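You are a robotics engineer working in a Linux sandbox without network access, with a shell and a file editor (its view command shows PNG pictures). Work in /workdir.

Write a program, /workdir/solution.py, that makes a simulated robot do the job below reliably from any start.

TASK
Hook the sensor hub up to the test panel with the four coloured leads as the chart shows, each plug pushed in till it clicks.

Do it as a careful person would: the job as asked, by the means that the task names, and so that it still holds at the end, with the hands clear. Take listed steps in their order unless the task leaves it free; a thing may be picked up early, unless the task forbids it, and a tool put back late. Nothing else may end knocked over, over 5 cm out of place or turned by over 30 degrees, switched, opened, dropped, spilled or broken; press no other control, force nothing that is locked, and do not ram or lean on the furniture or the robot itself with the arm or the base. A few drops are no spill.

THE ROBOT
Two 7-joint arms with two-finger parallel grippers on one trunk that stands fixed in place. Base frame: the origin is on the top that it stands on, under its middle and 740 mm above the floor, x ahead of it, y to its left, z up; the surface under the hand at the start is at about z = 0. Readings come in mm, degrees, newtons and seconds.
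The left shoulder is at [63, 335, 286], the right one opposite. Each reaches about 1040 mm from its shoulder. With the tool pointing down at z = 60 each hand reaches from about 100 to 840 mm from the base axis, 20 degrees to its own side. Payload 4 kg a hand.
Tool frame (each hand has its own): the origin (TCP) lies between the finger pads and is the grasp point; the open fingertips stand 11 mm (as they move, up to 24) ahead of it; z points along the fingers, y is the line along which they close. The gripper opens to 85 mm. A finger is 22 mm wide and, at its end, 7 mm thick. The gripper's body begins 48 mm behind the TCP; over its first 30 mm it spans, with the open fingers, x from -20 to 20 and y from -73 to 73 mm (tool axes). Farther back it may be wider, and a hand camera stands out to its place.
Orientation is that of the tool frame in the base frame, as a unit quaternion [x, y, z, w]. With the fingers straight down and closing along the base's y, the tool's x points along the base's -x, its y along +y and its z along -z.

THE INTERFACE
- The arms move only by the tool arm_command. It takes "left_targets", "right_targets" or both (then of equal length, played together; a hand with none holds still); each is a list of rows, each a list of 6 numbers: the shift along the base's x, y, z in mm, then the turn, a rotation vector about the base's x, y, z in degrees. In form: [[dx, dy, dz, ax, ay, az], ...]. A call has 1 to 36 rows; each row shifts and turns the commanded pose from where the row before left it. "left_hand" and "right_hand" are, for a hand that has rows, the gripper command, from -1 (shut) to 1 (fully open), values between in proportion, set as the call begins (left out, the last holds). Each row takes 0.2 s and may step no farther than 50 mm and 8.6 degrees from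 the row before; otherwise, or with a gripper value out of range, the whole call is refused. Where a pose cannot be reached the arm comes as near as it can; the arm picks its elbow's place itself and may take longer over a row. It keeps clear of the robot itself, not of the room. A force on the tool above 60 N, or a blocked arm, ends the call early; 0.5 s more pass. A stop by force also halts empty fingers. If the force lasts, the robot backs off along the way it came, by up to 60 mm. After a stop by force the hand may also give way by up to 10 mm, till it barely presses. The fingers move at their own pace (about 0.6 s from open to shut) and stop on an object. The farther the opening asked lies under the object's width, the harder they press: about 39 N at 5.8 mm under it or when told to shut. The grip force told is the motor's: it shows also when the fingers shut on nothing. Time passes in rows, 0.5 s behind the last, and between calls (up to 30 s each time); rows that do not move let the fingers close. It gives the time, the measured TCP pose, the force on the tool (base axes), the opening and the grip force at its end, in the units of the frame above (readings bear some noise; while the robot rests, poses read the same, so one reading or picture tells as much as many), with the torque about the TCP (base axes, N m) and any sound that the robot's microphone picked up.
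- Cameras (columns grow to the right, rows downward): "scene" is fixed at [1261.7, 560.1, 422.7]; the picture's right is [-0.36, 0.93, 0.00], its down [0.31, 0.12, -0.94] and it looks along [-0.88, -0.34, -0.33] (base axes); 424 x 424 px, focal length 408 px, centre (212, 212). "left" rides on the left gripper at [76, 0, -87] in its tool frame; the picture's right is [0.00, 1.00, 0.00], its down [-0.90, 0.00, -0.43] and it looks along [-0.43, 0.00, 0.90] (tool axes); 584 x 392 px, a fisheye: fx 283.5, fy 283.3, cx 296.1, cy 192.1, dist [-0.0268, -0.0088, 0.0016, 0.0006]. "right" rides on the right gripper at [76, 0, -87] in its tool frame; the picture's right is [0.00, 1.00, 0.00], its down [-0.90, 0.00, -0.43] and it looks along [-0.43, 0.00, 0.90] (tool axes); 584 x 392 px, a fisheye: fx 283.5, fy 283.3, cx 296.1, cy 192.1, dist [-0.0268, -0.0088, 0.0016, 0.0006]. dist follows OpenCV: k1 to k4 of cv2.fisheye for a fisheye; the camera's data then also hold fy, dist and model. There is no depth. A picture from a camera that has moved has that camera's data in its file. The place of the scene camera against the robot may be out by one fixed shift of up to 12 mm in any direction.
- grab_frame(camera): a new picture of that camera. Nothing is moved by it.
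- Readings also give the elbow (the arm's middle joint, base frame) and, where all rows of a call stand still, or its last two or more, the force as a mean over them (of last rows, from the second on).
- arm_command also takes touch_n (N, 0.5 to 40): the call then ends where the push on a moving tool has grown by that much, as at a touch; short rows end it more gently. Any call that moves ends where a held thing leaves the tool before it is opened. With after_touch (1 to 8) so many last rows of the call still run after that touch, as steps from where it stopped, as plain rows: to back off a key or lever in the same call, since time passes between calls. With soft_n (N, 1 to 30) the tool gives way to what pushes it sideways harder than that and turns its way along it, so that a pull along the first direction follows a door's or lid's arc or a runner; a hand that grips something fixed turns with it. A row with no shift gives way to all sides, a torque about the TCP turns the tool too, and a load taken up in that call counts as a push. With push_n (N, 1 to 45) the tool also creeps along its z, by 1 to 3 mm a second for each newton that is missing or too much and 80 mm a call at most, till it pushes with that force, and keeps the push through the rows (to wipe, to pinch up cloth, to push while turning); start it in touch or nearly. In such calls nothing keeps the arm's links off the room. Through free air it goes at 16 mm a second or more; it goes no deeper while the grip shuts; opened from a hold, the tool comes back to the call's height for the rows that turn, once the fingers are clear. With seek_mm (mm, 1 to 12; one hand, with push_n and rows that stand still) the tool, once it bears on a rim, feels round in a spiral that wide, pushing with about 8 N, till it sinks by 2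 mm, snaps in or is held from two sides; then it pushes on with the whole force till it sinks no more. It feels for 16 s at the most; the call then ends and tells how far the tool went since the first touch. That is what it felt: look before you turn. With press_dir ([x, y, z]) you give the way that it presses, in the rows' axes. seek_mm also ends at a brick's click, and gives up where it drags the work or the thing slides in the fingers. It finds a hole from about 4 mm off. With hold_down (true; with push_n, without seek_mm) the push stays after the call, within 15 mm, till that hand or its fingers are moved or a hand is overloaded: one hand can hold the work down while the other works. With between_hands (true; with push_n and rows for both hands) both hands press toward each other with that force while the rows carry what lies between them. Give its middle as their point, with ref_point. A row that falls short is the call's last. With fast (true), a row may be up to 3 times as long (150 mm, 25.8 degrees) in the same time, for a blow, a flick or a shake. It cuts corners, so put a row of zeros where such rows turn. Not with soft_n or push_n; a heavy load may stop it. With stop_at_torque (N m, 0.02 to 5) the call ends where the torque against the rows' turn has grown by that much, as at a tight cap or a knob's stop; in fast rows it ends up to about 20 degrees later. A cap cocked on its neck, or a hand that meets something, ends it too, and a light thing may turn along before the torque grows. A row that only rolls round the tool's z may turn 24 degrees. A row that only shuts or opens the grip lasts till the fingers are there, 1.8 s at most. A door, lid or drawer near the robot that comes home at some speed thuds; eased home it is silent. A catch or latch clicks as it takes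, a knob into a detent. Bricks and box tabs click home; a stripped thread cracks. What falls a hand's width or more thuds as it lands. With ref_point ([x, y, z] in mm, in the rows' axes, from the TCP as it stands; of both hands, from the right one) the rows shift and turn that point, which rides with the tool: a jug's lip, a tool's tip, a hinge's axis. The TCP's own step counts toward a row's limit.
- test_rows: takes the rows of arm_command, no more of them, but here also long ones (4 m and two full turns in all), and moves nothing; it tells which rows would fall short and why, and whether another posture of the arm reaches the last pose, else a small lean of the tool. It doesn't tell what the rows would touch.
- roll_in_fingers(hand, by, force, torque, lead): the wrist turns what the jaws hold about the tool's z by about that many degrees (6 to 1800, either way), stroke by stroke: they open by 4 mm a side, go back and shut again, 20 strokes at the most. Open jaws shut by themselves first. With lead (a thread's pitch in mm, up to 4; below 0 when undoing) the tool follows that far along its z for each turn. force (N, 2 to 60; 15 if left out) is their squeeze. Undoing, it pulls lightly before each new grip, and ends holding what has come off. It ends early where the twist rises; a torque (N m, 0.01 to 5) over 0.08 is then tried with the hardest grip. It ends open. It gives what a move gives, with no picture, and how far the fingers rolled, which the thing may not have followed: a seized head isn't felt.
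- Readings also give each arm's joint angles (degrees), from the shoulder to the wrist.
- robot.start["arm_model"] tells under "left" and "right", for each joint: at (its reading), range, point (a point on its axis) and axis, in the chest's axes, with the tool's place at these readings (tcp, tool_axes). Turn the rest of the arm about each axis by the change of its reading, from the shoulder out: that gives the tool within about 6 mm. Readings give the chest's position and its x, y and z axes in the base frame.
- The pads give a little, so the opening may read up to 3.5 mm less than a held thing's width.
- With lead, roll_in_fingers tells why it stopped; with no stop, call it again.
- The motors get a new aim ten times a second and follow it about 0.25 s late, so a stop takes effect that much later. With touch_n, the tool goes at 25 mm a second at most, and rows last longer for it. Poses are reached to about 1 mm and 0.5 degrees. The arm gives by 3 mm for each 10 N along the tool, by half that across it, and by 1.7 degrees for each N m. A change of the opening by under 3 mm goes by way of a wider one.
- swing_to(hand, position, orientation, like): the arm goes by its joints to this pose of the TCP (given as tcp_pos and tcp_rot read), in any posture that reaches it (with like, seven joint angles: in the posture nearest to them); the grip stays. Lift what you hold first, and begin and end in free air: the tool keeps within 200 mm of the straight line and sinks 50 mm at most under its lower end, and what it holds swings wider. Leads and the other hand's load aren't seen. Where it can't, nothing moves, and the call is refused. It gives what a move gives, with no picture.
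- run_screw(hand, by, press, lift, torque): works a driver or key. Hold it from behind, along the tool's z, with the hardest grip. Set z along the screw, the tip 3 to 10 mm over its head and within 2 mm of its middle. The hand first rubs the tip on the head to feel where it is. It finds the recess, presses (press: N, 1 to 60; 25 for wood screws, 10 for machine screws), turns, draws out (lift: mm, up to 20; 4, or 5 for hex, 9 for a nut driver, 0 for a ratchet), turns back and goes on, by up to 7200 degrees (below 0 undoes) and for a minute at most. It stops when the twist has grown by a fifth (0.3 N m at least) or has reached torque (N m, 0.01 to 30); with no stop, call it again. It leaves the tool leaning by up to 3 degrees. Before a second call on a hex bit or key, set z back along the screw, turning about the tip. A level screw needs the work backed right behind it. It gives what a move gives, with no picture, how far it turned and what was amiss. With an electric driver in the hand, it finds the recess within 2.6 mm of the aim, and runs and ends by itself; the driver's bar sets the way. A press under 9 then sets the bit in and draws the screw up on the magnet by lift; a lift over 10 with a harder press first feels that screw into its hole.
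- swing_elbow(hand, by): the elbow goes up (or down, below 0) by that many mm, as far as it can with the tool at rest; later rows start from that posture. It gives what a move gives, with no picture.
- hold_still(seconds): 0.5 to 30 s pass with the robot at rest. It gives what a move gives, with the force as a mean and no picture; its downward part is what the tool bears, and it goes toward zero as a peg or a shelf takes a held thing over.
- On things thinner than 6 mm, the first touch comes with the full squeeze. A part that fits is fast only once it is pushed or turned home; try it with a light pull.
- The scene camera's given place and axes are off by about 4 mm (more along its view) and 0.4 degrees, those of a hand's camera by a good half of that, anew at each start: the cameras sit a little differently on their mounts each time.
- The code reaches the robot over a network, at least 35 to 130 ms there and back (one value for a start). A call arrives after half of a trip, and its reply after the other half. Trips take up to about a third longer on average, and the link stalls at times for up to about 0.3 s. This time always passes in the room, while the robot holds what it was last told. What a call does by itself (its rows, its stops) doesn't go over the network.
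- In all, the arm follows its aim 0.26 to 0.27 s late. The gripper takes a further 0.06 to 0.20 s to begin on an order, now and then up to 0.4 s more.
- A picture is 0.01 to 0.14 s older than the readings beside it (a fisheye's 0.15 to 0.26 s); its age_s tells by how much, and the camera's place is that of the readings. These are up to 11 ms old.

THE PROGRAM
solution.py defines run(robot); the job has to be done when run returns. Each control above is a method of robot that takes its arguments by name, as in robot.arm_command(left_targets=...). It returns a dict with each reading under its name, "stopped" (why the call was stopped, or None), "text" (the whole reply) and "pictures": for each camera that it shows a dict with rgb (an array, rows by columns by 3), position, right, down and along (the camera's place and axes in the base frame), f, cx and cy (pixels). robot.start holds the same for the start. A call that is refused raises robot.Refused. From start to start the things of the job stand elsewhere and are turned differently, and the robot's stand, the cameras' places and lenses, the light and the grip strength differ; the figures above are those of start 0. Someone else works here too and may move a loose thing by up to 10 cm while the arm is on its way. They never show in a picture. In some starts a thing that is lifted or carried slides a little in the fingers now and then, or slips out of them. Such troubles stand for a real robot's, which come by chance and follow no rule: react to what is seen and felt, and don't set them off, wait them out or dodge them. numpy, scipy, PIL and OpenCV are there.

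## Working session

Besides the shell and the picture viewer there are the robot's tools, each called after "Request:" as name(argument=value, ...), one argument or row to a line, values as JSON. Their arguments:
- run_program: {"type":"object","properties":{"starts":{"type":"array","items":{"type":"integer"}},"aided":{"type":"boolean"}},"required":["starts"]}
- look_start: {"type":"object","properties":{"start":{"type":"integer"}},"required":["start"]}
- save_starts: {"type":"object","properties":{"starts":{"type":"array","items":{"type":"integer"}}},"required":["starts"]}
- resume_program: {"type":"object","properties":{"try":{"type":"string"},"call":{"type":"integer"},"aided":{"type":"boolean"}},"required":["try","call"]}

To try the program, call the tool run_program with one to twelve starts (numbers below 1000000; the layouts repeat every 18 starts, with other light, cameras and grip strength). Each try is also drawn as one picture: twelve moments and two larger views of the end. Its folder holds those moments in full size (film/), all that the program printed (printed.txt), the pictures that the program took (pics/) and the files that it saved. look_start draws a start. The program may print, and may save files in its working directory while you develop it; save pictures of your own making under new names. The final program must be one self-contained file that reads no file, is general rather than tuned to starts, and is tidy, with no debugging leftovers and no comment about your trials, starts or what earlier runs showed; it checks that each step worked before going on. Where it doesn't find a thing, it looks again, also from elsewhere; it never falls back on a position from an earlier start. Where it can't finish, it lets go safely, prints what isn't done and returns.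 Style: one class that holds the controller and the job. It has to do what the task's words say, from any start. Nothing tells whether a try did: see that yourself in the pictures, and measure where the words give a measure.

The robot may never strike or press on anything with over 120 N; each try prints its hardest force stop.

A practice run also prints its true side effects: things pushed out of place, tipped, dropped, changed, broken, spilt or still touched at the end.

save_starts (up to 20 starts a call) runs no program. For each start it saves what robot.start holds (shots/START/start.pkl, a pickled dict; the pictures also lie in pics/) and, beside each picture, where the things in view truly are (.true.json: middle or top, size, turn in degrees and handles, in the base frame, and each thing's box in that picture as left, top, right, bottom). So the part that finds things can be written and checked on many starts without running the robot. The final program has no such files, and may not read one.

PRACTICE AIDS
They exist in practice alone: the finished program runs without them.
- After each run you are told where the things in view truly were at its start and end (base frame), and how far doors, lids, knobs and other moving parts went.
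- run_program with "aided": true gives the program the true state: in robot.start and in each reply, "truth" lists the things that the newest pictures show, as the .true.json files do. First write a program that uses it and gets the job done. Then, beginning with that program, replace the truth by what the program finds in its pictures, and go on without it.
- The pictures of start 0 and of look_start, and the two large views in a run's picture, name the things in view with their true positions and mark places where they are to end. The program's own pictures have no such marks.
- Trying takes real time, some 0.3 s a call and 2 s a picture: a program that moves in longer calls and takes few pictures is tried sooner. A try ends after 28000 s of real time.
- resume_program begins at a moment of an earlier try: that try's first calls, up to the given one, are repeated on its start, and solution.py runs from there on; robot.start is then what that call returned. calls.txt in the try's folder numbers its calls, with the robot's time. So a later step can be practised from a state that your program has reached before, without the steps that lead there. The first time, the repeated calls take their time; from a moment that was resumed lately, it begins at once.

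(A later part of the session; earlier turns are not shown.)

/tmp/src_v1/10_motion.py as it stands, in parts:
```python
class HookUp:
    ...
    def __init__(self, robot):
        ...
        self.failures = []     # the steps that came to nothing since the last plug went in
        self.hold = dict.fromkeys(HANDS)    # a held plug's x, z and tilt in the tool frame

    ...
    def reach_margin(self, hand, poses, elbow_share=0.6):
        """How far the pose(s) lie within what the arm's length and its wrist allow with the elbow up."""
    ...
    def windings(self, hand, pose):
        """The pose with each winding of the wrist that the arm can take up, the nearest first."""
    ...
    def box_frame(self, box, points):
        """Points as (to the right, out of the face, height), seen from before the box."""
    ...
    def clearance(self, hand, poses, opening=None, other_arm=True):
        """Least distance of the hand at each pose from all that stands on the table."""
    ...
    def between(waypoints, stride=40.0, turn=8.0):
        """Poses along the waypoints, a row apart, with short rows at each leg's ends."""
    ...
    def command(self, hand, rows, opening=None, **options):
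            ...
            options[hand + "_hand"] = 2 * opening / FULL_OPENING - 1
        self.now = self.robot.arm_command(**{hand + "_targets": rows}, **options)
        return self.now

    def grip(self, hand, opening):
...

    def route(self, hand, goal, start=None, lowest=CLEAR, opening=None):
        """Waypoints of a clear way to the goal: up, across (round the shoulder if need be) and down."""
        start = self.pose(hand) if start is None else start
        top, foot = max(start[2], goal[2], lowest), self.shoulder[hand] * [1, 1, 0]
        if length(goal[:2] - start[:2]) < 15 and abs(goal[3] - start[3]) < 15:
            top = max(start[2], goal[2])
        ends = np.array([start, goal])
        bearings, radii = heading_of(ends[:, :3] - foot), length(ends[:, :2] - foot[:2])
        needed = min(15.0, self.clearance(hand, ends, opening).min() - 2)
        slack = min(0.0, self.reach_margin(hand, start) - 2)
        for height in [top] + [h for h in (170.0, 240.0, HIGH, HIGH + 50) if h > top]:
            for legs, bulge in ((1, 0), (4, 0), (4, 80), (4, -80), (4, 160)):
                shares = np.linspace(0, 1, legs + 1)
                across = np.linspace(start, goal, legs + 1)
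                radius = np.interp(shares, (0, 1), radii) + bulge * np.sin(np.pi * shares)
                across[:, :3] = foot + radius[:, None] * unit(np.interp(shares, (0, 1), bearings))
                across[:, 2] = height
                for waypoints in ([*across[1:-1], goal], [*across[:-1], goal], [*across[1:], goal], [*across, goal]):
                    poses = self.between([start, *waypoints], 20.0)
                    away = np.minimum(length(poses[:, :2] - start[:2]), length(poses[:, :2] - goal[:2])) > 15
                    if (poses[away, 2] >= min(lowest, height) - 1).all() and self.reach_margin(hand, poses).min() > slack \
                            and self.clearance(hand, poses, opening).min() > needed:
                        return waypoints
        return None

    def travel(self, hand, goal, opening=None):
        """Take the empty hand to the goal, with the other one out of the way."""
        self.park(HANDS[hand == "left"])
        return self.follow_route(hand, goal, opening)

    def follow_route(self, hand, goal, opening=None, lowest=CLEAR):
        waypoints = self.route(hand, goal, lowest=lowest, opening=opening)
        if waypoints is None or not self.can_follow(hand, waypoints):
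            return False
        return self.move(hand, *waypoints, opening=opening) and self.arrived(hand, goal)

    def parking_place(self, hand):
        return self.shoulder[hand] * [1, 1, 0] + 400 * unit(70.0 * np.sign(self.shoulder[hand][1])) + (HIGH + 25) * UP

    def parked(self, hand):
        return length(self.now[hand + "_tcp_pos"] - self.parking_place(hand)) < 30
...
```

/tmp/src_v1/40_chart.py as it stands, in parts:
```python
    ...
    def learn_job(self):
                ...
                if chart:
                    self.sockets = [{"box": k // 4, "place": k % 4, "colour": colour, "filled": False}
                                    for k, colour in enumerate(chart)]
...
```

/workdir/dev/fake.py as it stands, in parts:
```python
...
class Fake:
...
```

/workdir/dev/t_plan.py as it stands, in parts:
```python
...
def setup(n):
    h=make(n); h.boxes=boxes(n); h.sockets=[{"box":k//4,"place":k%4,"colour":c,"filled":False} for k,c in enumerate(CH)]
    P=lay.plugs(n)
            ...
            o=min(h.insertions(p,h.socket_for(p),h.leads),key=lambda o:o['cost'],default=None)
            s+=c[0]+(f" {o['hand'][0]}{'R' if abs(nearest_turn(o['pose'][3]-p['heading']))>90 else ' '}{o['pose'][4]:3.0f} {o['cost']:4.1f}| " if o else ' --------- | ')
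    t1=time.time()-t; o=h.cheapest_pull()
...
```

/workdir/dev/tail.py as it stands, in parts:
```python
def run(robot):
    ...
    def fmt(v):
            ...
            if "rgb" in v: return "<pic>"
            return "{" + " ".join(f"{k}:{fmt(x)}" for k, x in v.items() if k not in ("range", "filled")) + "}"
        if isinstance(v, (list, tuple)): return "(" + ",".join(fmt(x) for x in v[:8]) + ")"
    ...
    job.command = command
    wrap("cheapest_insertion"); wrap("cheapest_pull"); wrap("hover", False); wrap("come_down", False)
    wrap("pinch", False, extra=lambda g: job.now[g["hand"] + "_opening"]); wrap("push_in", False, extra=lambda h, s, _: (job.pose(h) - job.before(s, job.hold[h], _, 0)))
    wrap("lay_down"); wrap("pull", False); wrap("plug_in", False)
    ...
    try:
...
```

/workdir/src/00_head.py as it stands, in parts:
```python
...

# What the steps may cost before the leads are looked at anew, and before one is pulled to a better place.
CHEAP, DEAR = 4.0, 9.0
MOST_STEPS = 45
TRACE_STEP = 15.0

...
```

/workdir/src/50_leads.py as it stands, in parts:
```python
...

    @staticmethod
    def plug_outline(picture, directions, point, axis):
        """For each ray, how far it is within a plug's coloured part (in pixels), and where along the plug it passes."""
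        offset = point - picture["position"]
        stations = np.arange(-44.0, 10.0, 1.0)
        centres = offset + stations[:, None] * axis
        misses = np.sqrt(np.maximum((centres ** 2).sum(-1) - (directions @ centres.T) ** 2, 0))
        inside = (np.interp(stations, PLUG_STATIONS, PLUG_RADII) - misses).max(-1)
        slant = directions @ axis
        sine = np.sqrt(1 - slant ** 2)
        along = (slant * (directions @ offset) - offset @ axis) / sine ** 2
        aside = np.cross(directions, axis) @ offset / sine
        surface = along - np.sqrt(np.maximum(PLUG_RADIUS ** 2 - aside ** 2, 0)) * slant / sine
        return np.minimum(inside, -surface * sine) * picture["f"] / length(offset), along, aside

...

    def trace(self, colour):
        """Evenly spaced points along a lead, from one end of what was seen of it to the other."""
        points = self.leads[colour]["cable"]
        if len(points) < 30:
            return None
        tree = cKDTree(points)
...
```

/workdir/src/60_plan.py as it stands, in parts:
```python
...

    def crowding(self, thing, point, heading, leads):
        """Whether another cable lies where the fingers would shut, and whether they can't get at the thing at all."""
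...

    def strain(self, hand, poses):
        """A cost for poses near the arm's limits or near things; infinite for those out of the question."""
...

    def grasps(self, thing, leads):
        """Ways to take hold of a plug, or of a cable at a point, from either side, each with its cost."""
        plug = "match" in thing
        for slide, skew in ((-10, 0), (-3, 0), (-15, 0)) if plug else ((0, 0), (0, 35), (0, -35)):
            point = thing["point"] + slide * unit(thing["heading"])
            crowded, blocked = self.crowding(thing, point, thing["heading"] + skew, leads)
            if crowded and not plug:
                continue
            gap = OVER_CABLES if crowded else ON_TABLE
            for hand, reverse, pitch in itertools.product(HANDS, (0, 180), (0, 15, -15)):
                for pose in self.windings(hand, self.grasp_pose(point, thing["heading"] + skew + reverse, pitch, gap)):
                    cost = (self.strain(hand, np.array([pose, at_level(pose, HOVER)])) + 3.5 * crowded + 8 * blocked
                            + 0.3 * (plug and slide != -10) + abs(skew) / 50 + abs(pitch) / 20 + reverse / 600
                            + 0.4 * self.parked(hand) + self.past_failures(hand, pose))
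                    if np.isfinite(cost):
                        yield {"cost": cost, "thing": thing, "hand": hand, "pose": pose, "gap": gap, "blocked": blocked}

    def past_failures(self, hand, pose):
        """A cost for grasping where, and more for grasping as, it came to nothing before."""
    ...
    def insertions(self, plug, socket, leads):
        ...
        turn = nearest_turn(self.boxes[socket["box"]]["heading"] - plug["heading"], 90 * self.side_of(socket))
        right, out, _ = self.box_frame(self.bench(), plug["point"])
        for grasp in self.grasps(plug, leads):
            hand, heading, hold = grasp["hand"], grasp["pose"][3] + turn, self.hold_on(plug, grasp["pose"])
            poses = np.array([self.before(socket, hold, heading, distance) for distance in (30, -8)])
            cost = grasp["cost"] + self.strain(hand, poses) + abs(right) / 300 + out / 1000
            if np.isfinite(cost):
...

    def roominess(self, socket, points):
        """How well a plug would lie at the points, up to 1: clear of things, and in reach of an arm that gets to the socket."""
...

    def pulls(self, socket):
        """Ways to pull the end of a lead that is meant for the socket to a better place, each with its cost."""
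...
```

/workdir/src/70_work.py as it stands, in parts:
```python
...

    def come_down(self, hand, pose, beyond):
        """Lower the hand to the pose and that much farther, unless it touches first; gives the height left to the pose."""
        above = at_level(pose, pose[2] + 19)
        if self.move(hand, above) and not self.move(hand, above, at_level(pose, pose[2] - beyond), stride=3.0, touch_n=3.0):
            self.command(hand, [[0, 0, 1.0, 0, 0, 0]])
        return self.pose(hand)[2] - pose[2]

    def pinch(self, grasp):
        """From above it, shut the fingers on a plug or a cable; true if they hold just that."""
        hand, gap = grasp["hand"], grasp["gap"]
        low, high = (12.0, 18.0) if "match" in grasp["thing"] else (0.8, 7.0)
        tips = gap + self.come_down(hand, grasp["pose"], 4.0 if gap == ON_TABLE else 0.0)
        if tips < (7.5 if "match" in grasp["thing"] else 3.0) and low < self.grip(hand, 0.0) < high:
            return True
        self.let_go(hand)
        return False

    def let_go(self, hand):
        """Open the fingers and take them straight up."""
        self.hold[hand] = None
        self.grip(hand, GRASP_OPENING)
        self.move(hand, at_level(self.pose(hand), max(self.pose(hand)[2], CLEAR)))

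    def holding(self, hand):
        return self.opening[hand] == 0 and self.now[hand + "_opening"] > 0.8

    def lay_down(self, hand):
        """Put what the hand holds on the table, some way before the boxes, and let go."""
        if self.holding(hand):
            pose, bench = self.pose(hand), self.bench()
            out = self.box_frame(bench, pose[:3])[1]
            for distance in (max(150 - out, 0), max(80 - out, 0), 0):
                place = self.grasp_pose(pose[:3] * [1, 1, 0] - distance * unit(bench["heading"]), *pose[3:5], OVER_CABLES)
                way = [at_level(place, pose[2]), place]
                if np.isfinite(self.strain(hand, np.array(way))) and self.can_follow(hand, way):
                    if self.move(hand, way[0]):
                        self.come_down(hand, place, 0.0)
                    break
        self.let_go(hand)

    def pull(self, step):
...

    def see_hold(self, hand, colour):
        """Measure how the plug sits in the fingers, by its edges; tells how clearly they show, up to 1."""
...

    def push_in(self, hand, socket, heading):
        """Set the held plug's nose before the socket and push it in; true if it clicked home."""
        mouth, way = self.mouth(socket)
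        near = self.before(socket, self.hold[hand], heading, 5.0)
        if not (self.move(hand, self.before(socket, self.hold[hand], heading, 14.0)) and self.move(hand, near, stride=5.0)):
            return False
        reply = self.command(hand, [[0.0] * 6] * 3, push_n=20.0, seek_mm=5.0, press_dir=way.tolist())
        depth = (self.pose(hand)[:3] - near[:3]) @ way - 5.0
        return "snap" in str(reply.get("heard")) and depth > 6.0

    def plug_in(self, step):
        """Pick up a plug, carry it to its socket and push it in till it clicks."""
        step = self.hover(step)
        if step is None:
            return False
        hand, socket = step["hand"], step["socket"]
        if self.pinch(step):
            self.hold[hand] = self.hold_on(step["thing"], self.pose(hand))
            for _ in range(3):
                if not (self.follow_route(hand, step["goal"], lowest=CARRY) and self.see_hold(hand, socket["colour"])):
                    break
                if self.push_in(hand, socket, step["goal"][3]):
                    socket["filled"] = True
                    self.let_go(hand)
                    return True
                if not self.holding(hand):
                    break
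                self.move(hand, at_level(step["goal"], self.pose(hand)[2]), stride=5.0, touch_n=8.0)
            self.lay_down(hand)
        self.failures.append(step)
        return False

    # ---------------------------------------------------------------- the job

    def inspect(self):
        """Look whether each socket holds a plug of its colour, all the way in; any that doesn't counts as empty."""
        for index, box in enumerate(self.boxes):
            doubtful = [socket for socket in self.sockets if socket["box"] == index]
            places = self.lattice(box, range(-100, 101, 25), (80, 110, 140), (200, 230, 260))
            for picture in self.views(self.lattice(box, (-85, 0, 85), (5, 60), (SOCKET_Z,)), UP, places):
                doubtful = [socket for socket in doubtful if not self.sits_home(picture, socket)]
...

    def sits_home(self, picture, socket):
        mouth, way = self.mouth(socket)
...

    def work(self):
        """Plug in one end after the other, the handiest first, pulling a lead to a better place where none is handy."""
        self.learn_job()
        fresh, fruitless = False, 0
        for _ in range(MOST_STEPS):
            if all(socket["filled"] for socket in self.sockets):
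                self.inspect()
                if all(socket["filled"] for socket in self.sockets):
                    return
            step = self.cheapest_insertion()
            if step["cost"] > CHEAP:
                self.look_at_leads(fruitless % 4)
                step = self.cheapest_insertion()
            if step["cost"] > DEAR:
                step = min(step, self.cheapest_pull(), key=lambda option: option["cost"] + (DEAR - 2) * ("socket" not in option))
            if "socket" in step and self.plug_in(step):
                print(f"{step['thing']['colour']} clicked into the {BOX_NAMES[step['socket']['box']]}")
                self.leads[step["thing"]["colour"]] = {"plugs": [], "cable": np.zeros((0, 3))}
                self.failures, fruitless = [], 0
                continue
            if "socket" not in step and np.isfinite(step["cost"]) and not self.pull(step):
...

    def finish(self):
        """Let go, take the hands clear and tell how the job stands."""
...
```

```bash
cd /workdir && cat > dev/ed.py <<'E'
def sub(f,a,b):
    s=open('/workdir/src/'+f).read(); assert s.count(a)==1,(f,a,s.count(a)); open('/workdir/src/'+f,'w').write(s.replace(a,b))
def cut(f,a,b,new):
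    s=open('/workdir/src/'+f).read(); assert s.count(a)==1,(f,a,s.count(a)); i=s.index(a); j=s.index(b,i) if b else len(s); open('/workdir/src/'+f,'w').write(s[:i]+new+s[j:])
E
cd dev && python3 - <<'E'
from ed import *
sub('00_head.py','''# What the steps may cost before the leads are looked at anew, and before one is pulled to a better place.
CHEAP, DEAR = 4.0, 9.0
MOST_STEPS = 45
''','''TOUCH, TUG = 3.0, 5.0                                    # forces that end a descent, and the carrying of a lead

DEAR = 8.0              # what plugging in may cost before the plug is pulled to a better place instead
MOST_STEPS = 40
''')
cut('10_motion.py','''    def route(''','''    def parking_place''','''    def route(self, hand, goal, start=None, lowest=CLEAR, opening=None):
        """Waypoints of a clear way to the goal: up, across (round the shoulder if need be) and down."""
        start = self.pose(hand) if start is None else start
        foot, ends = self.shoulder[hand] * [1, 1, 0], np.array([start, goal])
        if length(goal[:2] - start[:2]) < 15 and abs(goal[3] - start[3]) < 15:
            lowest = min(lowest, ends[:, 2].max())
        bearings, radii = heading_of(ends[:, :3] - foot), length(ends[:, :2] - foot[:2])
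        needed = min(15.0, self.clearance(hand, ends, opening).min() - 2)
        slack = min(0.0, self.reach_margin(hand, start) - 2)
        for height in (lowest, 170.0, 240.0, HIGH, HIGH + 50):
            for legs, bulge in ((1, 0), (4, 0), (4, 80), (4, -80), (4, 160)):
                shares = np.linspace(0, 1, legs + 1)
                across = np.linspace(start, goal, legs + 1)
                radius = np.interp(shares, (0, 1), radii) + bulge * np.sin(np.pi * shares)
                across[:, :2] = (foot + radius[:, None] * unit(np.interp(shares, (0, 1), bearings)))[:, :2]
                across[:, 2] = np.maximum(across[:, 2], height)
                for waypoints in ([*across[1:-1], goal], [*across[:-1], goal], [*across[1:], goal], [*across, goal]):
                    poses = self.between([start, *waypoints], 20.0)
                    away = np.minimum(length(poses[:, :2] - start[:2]), length(poses[:, :2] - goal[:2])) > 15
                    if (poses[away, 2] >= lowest - 1).all() and self.reach_margin(hand, poses).min() > slack \\
                            and self.clearance(hand, poses, opening).min() > needed:
                        return waypoints
        return None

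    def follow_route(self, hand, goal, opening=None, lowest=CLEAR, **options):
        waypoints = self.route(hand, goal, lowest=lowest, opening=opening)
        if waypoints is None or not self.can_follow(hand, waypoints):
            return False
        return self.move(hand, *waypoints, opening=opening, **options) and self.arrived(hand, goal)

    def travel(self, hand, goal, opening=None):
        """Take the empty hand to the goal, with the other one out of the way."""
        self.park(HANDS[hand == "left"])
        return self.follow_route(hand, goal, opening)

    def carry(self, hand, goal):
        """Take what the hand holds to the goal, unless the lead comes taut on the way."""
        return self.follow_route(hand, goal, lowest=CARRY, touch_n=TUG)

''')
sub('10_motion.py','''        self.now = self.robot.arm_command(**{hand + "_targets": rows}, **options)
''','''        self.now = self.robot.arm_command(**{hand + "_targets": rows}, **options)
        self.heard_pop |= "pop" in str(self.now.get("heard"))
''')
sub('10_motion.py','''        self.hold = dict.fromkeys(HANDS) ''','''        self.heard_pop = False    # whether a plug was heard to come out since the sockets were looked at
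        self.hold = dict.fromkeys(HANDS) ''')
sub('40_chart.py','''"filled": False}''','''"filled": False, "tries": 0}''')
cut('60_plan.py','''    def crowding(''','''    def strain(''','''    def crowding(self, thing, point, leads):
        """Whether another cable lies where the fingers would shut, and whether they can't get at the thing at all."""
        cables, plugs = self.other_leads(thing["colour"], leads)
        frame = np.array([unit(thing["heading"]), unit(thing["heading"] + 90)]).T
        sweep = np.array([FINGER_WIDTH / 2 + 2, GRASP_OPENING / 2 + FINGER_THICKNESS + 2])
        crowded = (abs((cables - point) @ frame) < sweep).all(1).sum() > 1
        covered = (abs((cables - thing["point"]) @ frame) < (24, 4)).all(1).sum() > 1
        return crowded, covered or (abs((plugs - point) @ frame) < sweep + PLUG_RADIUS).all(1).any()

    @staticmethod
    def grasp_pose(point, angles, gap):
        """The pose with those angles that has the fingers on either side of the point, their tips that far over the table."""
        pose = np.r_[point, angles]
        axes = tool_axes(pose)
        height = gap + abs(axes[2]) @ (FINGER_WIDTH / 2, GRASP_OPENING / 2 + FINGER_THICKNESS, FINGER_TIP)
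        pose[:3] += axes[:, 2] * (height - point[2]) / axes[2, 2]
        return pose

''')
cut('60_plan.py','''    def grasps(''','''    def past_failures(''','''    def grasps(self, thing, leads):
        """Ways to take hold of a plug, or of a cable at a point, from either side, each with its cost."""
        plug = "match" in thing
        for slide in (-10, -3, -15) if plug else (0,):
            point = thing["point"] + slide * unit(thing["heading"])
            crowded, blocked = self.crowding(thing, point, leads)
            if crowded and not plug:
                continue
            gap, rolls = OVER_CABLES if crowded else ON_TABLE, (0, 12, -12) if plug and not crowded else (0,)
            for hand, reverse, pitch, roll in itertools.product(HANDS, (0, 180), (0, 15, -15), rolls):
                for pose in self.windings(hand, self.grasp_pose(point, (thing["heading"] + reverse, pitch, roll), gap)):
                    cost = (self.strain(hand, np.array([pose, at_level(pose, HOVER)])) + 3.5 * crowded + 8 * blocked
                            + 0.3 * (plug and slide != -10) + abs(pitch) / 20 + abs(roll) / 8 + reverse / 600
                            + 0.4 * self.parked(hand) + self.past_failures(hand, pose))
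                    if np.isfinite(cost):
                        yield {"cost": cost, "thing": thing, "hand": hand, "pose": pose, "gap": gap, "blocked": blocked}

''')
sub('60_plan.py','''        right, out, _ = self.box_frame(self.bench(), plug["point"])
''','')
sub('60_plan.py''',''' + abs(right) / 300 + out / 1000''','')
sub('60_plan.py','''    def roominess(''','''    def transfers(self, thing, place, leads):
        """Ways to take a plug, or a point of a cable, to a place on the table, each with its cost."""
        for grasp in self.grasps(thing, leads):
            goal = np.r_[grasp["pose"][:2] + (place - thing["point"])[:2], grasp["pose"][2:]]
            cost = grasp["cost"] + self.strain(grasp["hand"], np.array([goal, at_level(goal, CARRY)]))
            if np.isfinite(cost):
                yield dict(grasp, cost=cost, place=place, goal=at_level(goal, CARRY))

    def roominess(''')
cut('60_plan.py','''    def pulls(''',None,'''    def line_from_end(self, socket):
        """Points along a lead from its end that is meant for the socket, and where it leaves a plug that is in."""
        line, anchor = self.trace(socket["colour"]), None
        outward = self.side_of(socket) * self.box_frame(self.bench(), line)[:, 0]
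        for other in self.sockets:
            if other["colour"] == socket["colour"] and other["filled"]:
                mouth, way = self.mouth(other)
                anchor = mouth - 50 * way
                outward = length(line - anchor)
        return (line[::-1] if len(line) and outward[0] < outward[-1] else line), anchor

    def cheapest_pull(self, socket, plugs):
        """The best way to pull the end of a lead that is meant for the socket to a better place, if there is any."""
        colour, (line, anchor) = socket["colour"], self.line_from_end(socket)
        things = [(0.0, plug) for plug in plugs]
        if len(line) > 8:
            seen, headings = cKDTree(self.leads[colour]["cable"]).query(line)[0] < 4, heading_of(np.gradient(line, axis=0))
            things += [(k * TRACE_STEP, {"colour": colour, "point": line[k], "heading": headings[k]})
                       for k in range(4, len(line) - (4 if anchor is None else 7)) if seen[k - 1:k + 2].all()]
        shifts = np.concatenate([distance * unit(np.arange(0.0, 360.0, 22.5)) for distance in (60, 100, 150, 210)])
        best = {"cost": np.inf}
        for along, thing in things:
            if next(self.grasps(thing, self.leads), None) is None:
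                continue
            tail, places = line[0] - thing["point"] if along else np.zeros(3), thing["point"] + shifts
            trailing = np.tile(thing["point"] + tail, (len(shifts), 1))
            for share in np.linspace(0, 1, 12):
                offset = trailing - (thing["point"] + share * shifts)
                trailing -= offset * np.maximum(1 - length(tail) / (length(offset) + 1e-9), 0)[:, None]
            stiffness = 1 / (1 + (along / 70) ** 2)
            room = stiffness * self.roominess(socket, places + tail) + (1 - stiffness) * self.roominess(socket, trailing)
            costs, out = 6 * (1 - room) + length(shifts) / 200 + along / 150, self.box_frame(self.bench(), places)[:, 1]
            costs[(out < 50) | (out > 300)] = np.inf
            if anchor is not None:
                costs[length(places - anchor) > max(LEAD_LENGTH - along - 100, length(thing["point"] - anchor))] = np.inf
            for k in np.argsort(costs)[:12]:
                if costs[k] < best["cost"]:
                    options = [dict(option, cost=option["cost"] + costs[k], socket=socket)
                               for option in self.transfers(thing, places[k], self.leads)]
                    best = min([best, *options], key=lambda option: option["cost"])
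        return best

    def next_step(self):
        """What to do next, or None. The ends nearest the middle go first, before other leads come to lie on them."""
        ranked = []
        for socket in self.sockets:
            if socket["filled"]:
                continue
            plugs = [plug for plug in self.leads[socket["colour"]]["plugs"] if self.socket_for(plug) is socket]
            options = [option for plug in plugs for option in self.insertions(plug, socket, self.leads)]
            step = min(options, key=lambda option: option["cost"], default={"cost": np.inf})
            if step["cost"] > DEAR and (plugs or socket["tries"] or len(self.open_sockets(socket["colour"])) == 2 or True):
                pull = self.cheapest_pull(socket, plugs)
                step = pull if np.isfinite(pull["cost"]) else step
            if np.isfinite(step["cost"]):
                end = plugs[0]["point"] if plugs else self.line_from_end(socket)[0][0]
                remoteness = length(self.box_frame(self.bench(), end) * (1, 0.7, 0))
                ranked.append((remoteness / 30 + step["cost"] / 2 - 5 * (bool(plugs) and "place" in step) + 1.5 * socket["tries"], step))
        return min(ranked, key=lambda entry: entry[0], default=(0, None))[1]

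'''.replace(' and (plugs or socket["tries"] or len(self.open_sockets(socket["colour"])) == 2 or True)',''))
sub('50_leads.py','''        if len(points) < 30:
            return None''','''        if len(points) < 30:
            return points[:0]''')
sub('50_leads.py','''    def trace(''','''    @staticmethod
    def find_again(thing, leads):
        """The plug, or the piece of cable, that lies nearest to where one was seen before; None if there is none."""
        lead = leads[thing["colour"]]
        if "match" in thing:
            near = [plug for plug in lead["plugs"] if length(plug["point"] - thing["point"]) < 130]
            return min(near, key=lambda plug: length(plug["point"] - thing["point"]), default=None)
        distances = length(lead["cable"] - thing["point"])
        if distances.min(initial=np.inf) > 30:
            return None
        piece = lead["cable"][length(lead["cable"] - lead["cable"][distances.argmin()]) < 15]
        return dict(thing, point=piece.mean(0), heading=heading_of(np.linalg.svd(piece - piece.mean(0))[2][0]))

    def trace(''')
cut('70_work.py','''    def come_down(''','''    def see_hold''','''    def come_down(self, hand, pose, beyond):
        """Lower the hand to the pose and that much farther, unless it touches first; gives the height left to the pose."""
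        above = at_level(pose, self.pose(hand)[2])
        if self.move(hand, above) and not self.move(hand, above, at_level(pose, pose[2] - beyond), stride=3.5, touch_n=TOUCH):
            self.command(hand, [[0, 0, 1.0, 0, 0, 0]])
        return self.pose(hand)[2] - pose[2]

    def pinch(self, grasp):
        """From above it, shut the fingers on a plug or a cable; true if they hold just that."""
        hand, gap = grasp["hand"], grasp["gap"]
        highest, thinnest, thickest = (14.0, 13.0, 18.0) if "match" in grasp["thing"] else (6.0, 1.5, 6.0)
        tips = gap + self.come_down(hand, grasp["pose"], 4.0 if gap == ON_TABLE else 0.0)
        if tips < highest and thinnest < self.grip(hand, 0.0) < thickest:
            return True
        self.let_go(hand)
        return False

    def let_go(self, hand):
        """Open the fingers and take them straight up."""
        self.hold[hand] = None
        self.grip(hand, GRASP_OPENING)
        self.move(hand, at_level(self.pose(hand), max(self.pose(hand)[2], CLEAR)))

    def holding(self, hand):
        return self.opening[hand] == 0 and self.now[hand + "_opening"] > 1.5

    def lay_down(self, hand, *poses):
        """Put what the hand holds on the table and let go: under the first of the poses that it gets to, or else near by."""
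        pose, bench = self.pose(hand), self.bench()
        back = max(120 - self.box_frame(bench, pose[:3])[1], 0) * unit(bench["heading"])
        for goal in (*poses, np.r_[pose[:3] - back, pose[3:]]):
            if not self.holding(hand) or self.carry(hand, at_level(goal, CARRY)):
                break
        if self.holding(hand):
            pose = self.pose(hand)
            self.come_down(hand, at_level(pose, self.grasp_pose(pose[:3], pose[3:], ON_TABLE + 3)[2]), 0.0)
        self.let_go(hand)

    def hover(self, step):
        """Go over the thing and choose the grasp anew from close by, following the thing if it has moved; gives the step."""
        for _ in range(4):
            hand, socket = step["hand"], step["socket"]
            if not self.travel(hand, at_level(step["pose"], HOVER), GRASP_OPENING):
                break
            seen, here = self.see_leads(self.photograph(hand)), self.pose(hand)
            thing = self.find_again(step["thing"], seen)
            if thing is None:
                break
            options = self.transfers(thing, step["place"], seen) if "place" in step else self.insertions(thing, socket, seen)
            options = [dict(option, socket=socket) for option in options if step["blocked"] or not option["blocked"]]
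            if not options:
                break
            step = min(options, key=lambda option: option["cost"] + (option["hand"] != hand or abs(option["pose"][3] - here[3]) > 60))
            if step["hand"] == hand and length(step["pose"][:2] - here[:2]) < 25 and abs(step["pose"][3] - here[3]) < 25:
                way = self.route(hand, step["goal"], step["pose"], CARRY)
                last = step["goal"] + np.r_[40 * self.mouth(socket)[1] * ("place" not in step) - 25 * UP, 0, 0, 0]
                if way and self.can_follow(hand, [step["pose"], *way, last]):
                    return step
                break
        self.failures.append(step)
        return None

    def pull(self, step):
        """Take a lead by its plug or its cable and pull it to a better place."""
        if not self.pinch(step):
            return False
        self.lay_down(step["hand"], step["goal"])
        return length(self.pose(step["hand"])[:2] - step["goal"][:2]) < 30

''')
cut('70_work.py','''    def push_in(''','''    def sits_home''','''    def push_in(self, hand, socket, heading):
        """Set the held plug's nose before the socket and push it in; true if it clicked home."""
        _, way = self.mouth(socket)
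        far, near = [self.before(socket, self.hold[hand], heading, distance) for distance in (16.0, 5.0)]
        if self.clearance(hand, near) < -2 or not self.can_follow(hand, [far, near]):
            return False
        if not (self.move(hand, far, touch_n=TUG) and self.move(hand, near, stride=4.0, touch_n=TUG)):
            return False
        reply = self.command(hand, [[0.0] * 6] * 3, push_n=20.0, seek_mm=5.0, press_dir=way.tolist())
        depth = (self.pose(hand)[:3] - near[:3]) @ way - 5.0
        return "snap" in str(reply.get("heard")) and depth > 6.0

    def plug_in(self, step):
        """Pick up a plug, carry it to its socket and push it in till it clicks."""
        hand, socket = step["hand"], step["socket"]
        if not self.pinch(step):
            return False
        self.hold[hand] = self.hold_on(step["thing"], self.pose(hand))
        for _ in range(3):
            if not self.carry(hand, step["goal"]) or self.see_hold(hand, socket["colour"]) < 0.5:
                break
            if self.push_in(hand, socket, step["goal"][3]):
                socket["filled"] = True
                self.let_go(hand)
                print(f"{socket['colour']} clicked into the {BOX_NAMES[socket['box']]}")
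                return True
            if not self.holding(hand):
                break
            self.move(hand, self.pose(hand) - np.r_[30 * self.mouth(socket)[1], 0, 0, 0], touch_n=3 * TUG)
        self.lay_down(hand, step["pose"])
        return False

    # ---------------------------------------------------------------- the job

    def inspect(self):
        """Look whether each filled socket holds a plug of its colour, all the way in; any that doesn't counts as empty."""
        self.heard_pop = False
        for index, box in enumerate(self.boxes):
            doubtful = [socket for socket in self.sockets if socket["box"] == index and socket["filled"]]
            places = self.lattice(box, range(-100, 101, 25), (80, 110, 140), (200, 230, 260))
            for picture in self.views(self.lattice(box, (-85, 0, 85), (5, 60), (SOCKET_Z,)), UP, places, 3 * bool(doubtful)):
                doubtful = [socket for socket in doubtful if not self.sits_home(picture, socket)]
                if not doubtful:
                    break
            for socket in doubtful:
                socket["filled"] = False

''')
cut('70_work.py','''    def work(''','''    def finish''','''    def work(self):
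        """Plug in one end after the other, pulling a lead to a better place where its plug is hard to get at."""
        self.learn_job()
        fruitless = 0
        for _ in range(MOST_STEPS):
            self.look_at_leads(fruitless % 4)
            step, fruitless = self.next_step(), fruitless + 1
            if step:
                step["socket"]["tries"] += 1
                step = self.hover(step)
            if step and not (self.pull if "place" in step else self.plug_in)(step):
                self.failures.append(step)
            elif step and step["socket"]["filled"]:
                self.failures, fruitless = [], 0
            if self.heard_pop or all(socket["filled"] for socket in self.sockets):
                self.inspect()
            if all(socket["filled"] for socket in self.sockets):
                return

''')
E
python3 - <<'E'
s=open('/workdir/dev/tail.py').read()
s=s.replace('wrap("cheapest_insertion"); wrap("cheapest_pull");','wrap("next_step"); wrap("see_hold", extra=lambda h, c: job.hold[h]); wrap("carry", False, only=lambda r: not r, extra=lambda h, g: (job.pose(h), job.now["stopped"], job.now[h + "_contact_force"]));')
s=s.replace('''if k not in ("range", "filled"))''','''if k not in ("range", "filled", "gap", "goal", "tries"))''')
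s=s.replace('''wrap("push_in", False, extra=lambda h, s, _: (job.pose(h) - job.before(s, job.hold[h], _, 0)))''','''wrap("push_in", False, extra=lambda h, s, _: (job.pose(h) - job.before(s, job.hold[h], _, 0)) if job.hold[h] is not None else "")''')
open('/workdir/dev/tail.py','w').write(s)
s=open('/workdir/dev/t_plan.py').read()
s=s.replace('"filled":False}','"filled":False,"tries":0}')
s=s[:s.index("    t1=time")].replace("{o['pose'][4]:3.0f} ","{o['pose'][4]:3.0f}{o['pose'][5]:3.0f} ").replace("' --------- | '","' ------------ | '")+'''    o=h.next_step(); b=lambda p:h.box_frame(h.bench(),p)[:2].round().astype(int).tolist()
    print(s,round(time.time()-t),o['thing']['colour'][0],b(o['thing']['point']),b(o['place']) if 'place' in o else '',round(o['cost'],1))
'''
open('/workdir/dev/t_plan.py','w').write(s)
E
./build.sh dev/tail.py && python3 t_plan.py
```

```text
1257 solution.py
 0 A  y r   0  0  0.0| y l   0  0  0.0| o r   0-12  1.5| o l   0  0  2.2| g r   0  0  0.0| g l   0  0  0.0| p ------------ | p l   0  0  0.3|  2 p [-2, 53] [-2, 263] 2.7
 1 A2 y l   0  0  3.5| y l   0  0  0.0| o l   0  0  0.0| o ------------ | g l   0  0  0.0| g l   0  0  0.0| p l   0  0  0.0| p l   0  0  0.0|  3 o [4, 46] [-76, 240] 3.8
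 2 B  y l   0 12  1.5| y rR  0  0  0.3| o l   0  0  0.3| o rR  0  0  3.8| g l  15  0  0.8| g rR  0  0  0.3| p l   0-12  1.5| p rR  0  0  0.3|  2 p [-195, 64]  1.5
 3 B  y l   0 12  1.5| y rR  0  0  0.3| o l   0  0  0.0| o rR  0  0  0.3| g l   0  0  0.0| g rR  0  0  0.3| p ------------ | p rR  0  0  0.3|  2 p [1, 25] [150, 174] 5.9
 4 B  y l   0  0  0.0| y rR  0  0  0.3| o ------------ | o rR  0  0  0.3| g l  15 12  2.5| g rR  0  0  0.3| p ------------ | p rR  0-12  2.6|  3 o [-244, 22] [-244, 122] 3.6
 5 C  y lR  0  0  0.3| y r   0-12  1.5| o lR  0  0  0.3| o r   0  0  0.0| g lR  0  0  0.3| g r   0-12  1.7| p lR  0  0  3.8| p r   0  0  0.0|  2 g [-202, 138]  0.3
 6 A  y r   0  0  0.0| y l   0  0  0.0| o r   0  0  0.0| o l   0  0  3.5| g r   0  0  3.5| g l   0  0  0.0| p l  15-12  2.7| p l   0  0  0.2|  2 p [-171, 44]  2.7
 7 B  y l   0 12  1.5| y rR  0  0  0.3| o l   0  0  1.0| o rR  0  0  0.3| g l  15  0  1.1| g rR  0  0  0.3| p l   0-12  2.2| p rR  0  0  0.3|  2 p [-156, 49]  2.2
 8 A2 y l   0  0  0.0| y l   0  0  0.3| o l   0  0  0.0| o l   0 12  3.3| g l   0  0  0.0| g l   0  0  3.5| p l   0  0  0.0| p l   0  0  0.0|  2 p [-176, 131]  0.0
 9 B  y ------------ | y rR  0  0  0.3| o l   0  0  0.7| o rR  0  0  4.3| g l   0  0  0.0| g rR  0  0  0.3| p ------------ | p rR  0  0  0.3|  3 p [243, 68] [392, 216] 7.5
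10 A2 y l   0  0  0.0| y l   0 12  1.5| o l   0  0  0.0| o l   0  0  3.5| g l   0  0  0.0| g l   0  0  0.7| p l   0-12  2.3| p l   0  0  0.0|  2 y [185, 57]  1.5
11 B  y ------------ | y rR  0  0  0.3| o l   0  0  0.0| o rR  0  0  0.3| g l   0  0  0.0| g rR  0  0  0.3| p l   0  0  0.0| p rR  0  0  0.3|  2 y [91, 218] [229, 160] 4.8
12 B  y l  15  0  1.0| y rR  0-12  1.8| o l   0  0  3.5| o rR  0  0  0.3| g l   0  0  0.0| g rR  0  0  0.3| p l  15-12  3.4| p rR  0  0  0.3|  2 p [-152, 39]  3.4
13 C  y lR  0  0  0.3| y r  15  0  0.8| o lR  0  0  0.3| o r -15 12  3.8| g lR  0  0  0.3| g r   0  0  3.5| p lR  0  0  0.3| p r  15 12  2.2|  2 p [-197, 142]  0.3
14 B  y l   0  0  0.0| y rR  0  0  0.3| o l   0  0  0.0| o rR  0  0  0.3| g l   0  0  0.2| g rR  0  0  0.3| p l   0  0  0.0| p rR  0  0  0.3|  2 o [-172, 94]  0.0
15 B  y l   0  0  0.0| y rR  0  0  3.8| o l   0-12  1.5| o rR  0  0  0.3| g ------------ | g rR  0  0  0.3| p l   0  0  0.0| p rR  0  0  0.3|  2 o [-162, 69]  1.5
16 B  y l   0  0  3.5| y rR  0  0  0.3| o ------------ | o rR  0  0  0.3| g ------------ | g rR  0  0  0.3| p l  15  0  0.8| p rR  0  0  0.3|  3 o [-7, 52] [99, 158] 5.4
17 A2 y l   0  0  3.5| y l  15  0  1.1| o ------------ | o l   0  0  0.0| g l   0  0  0.0| g l  15  0  0.8| p l   0  0  0.0| p l   0  0  0.0|  2 o [1, 56] [149, 205] 3.4
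```

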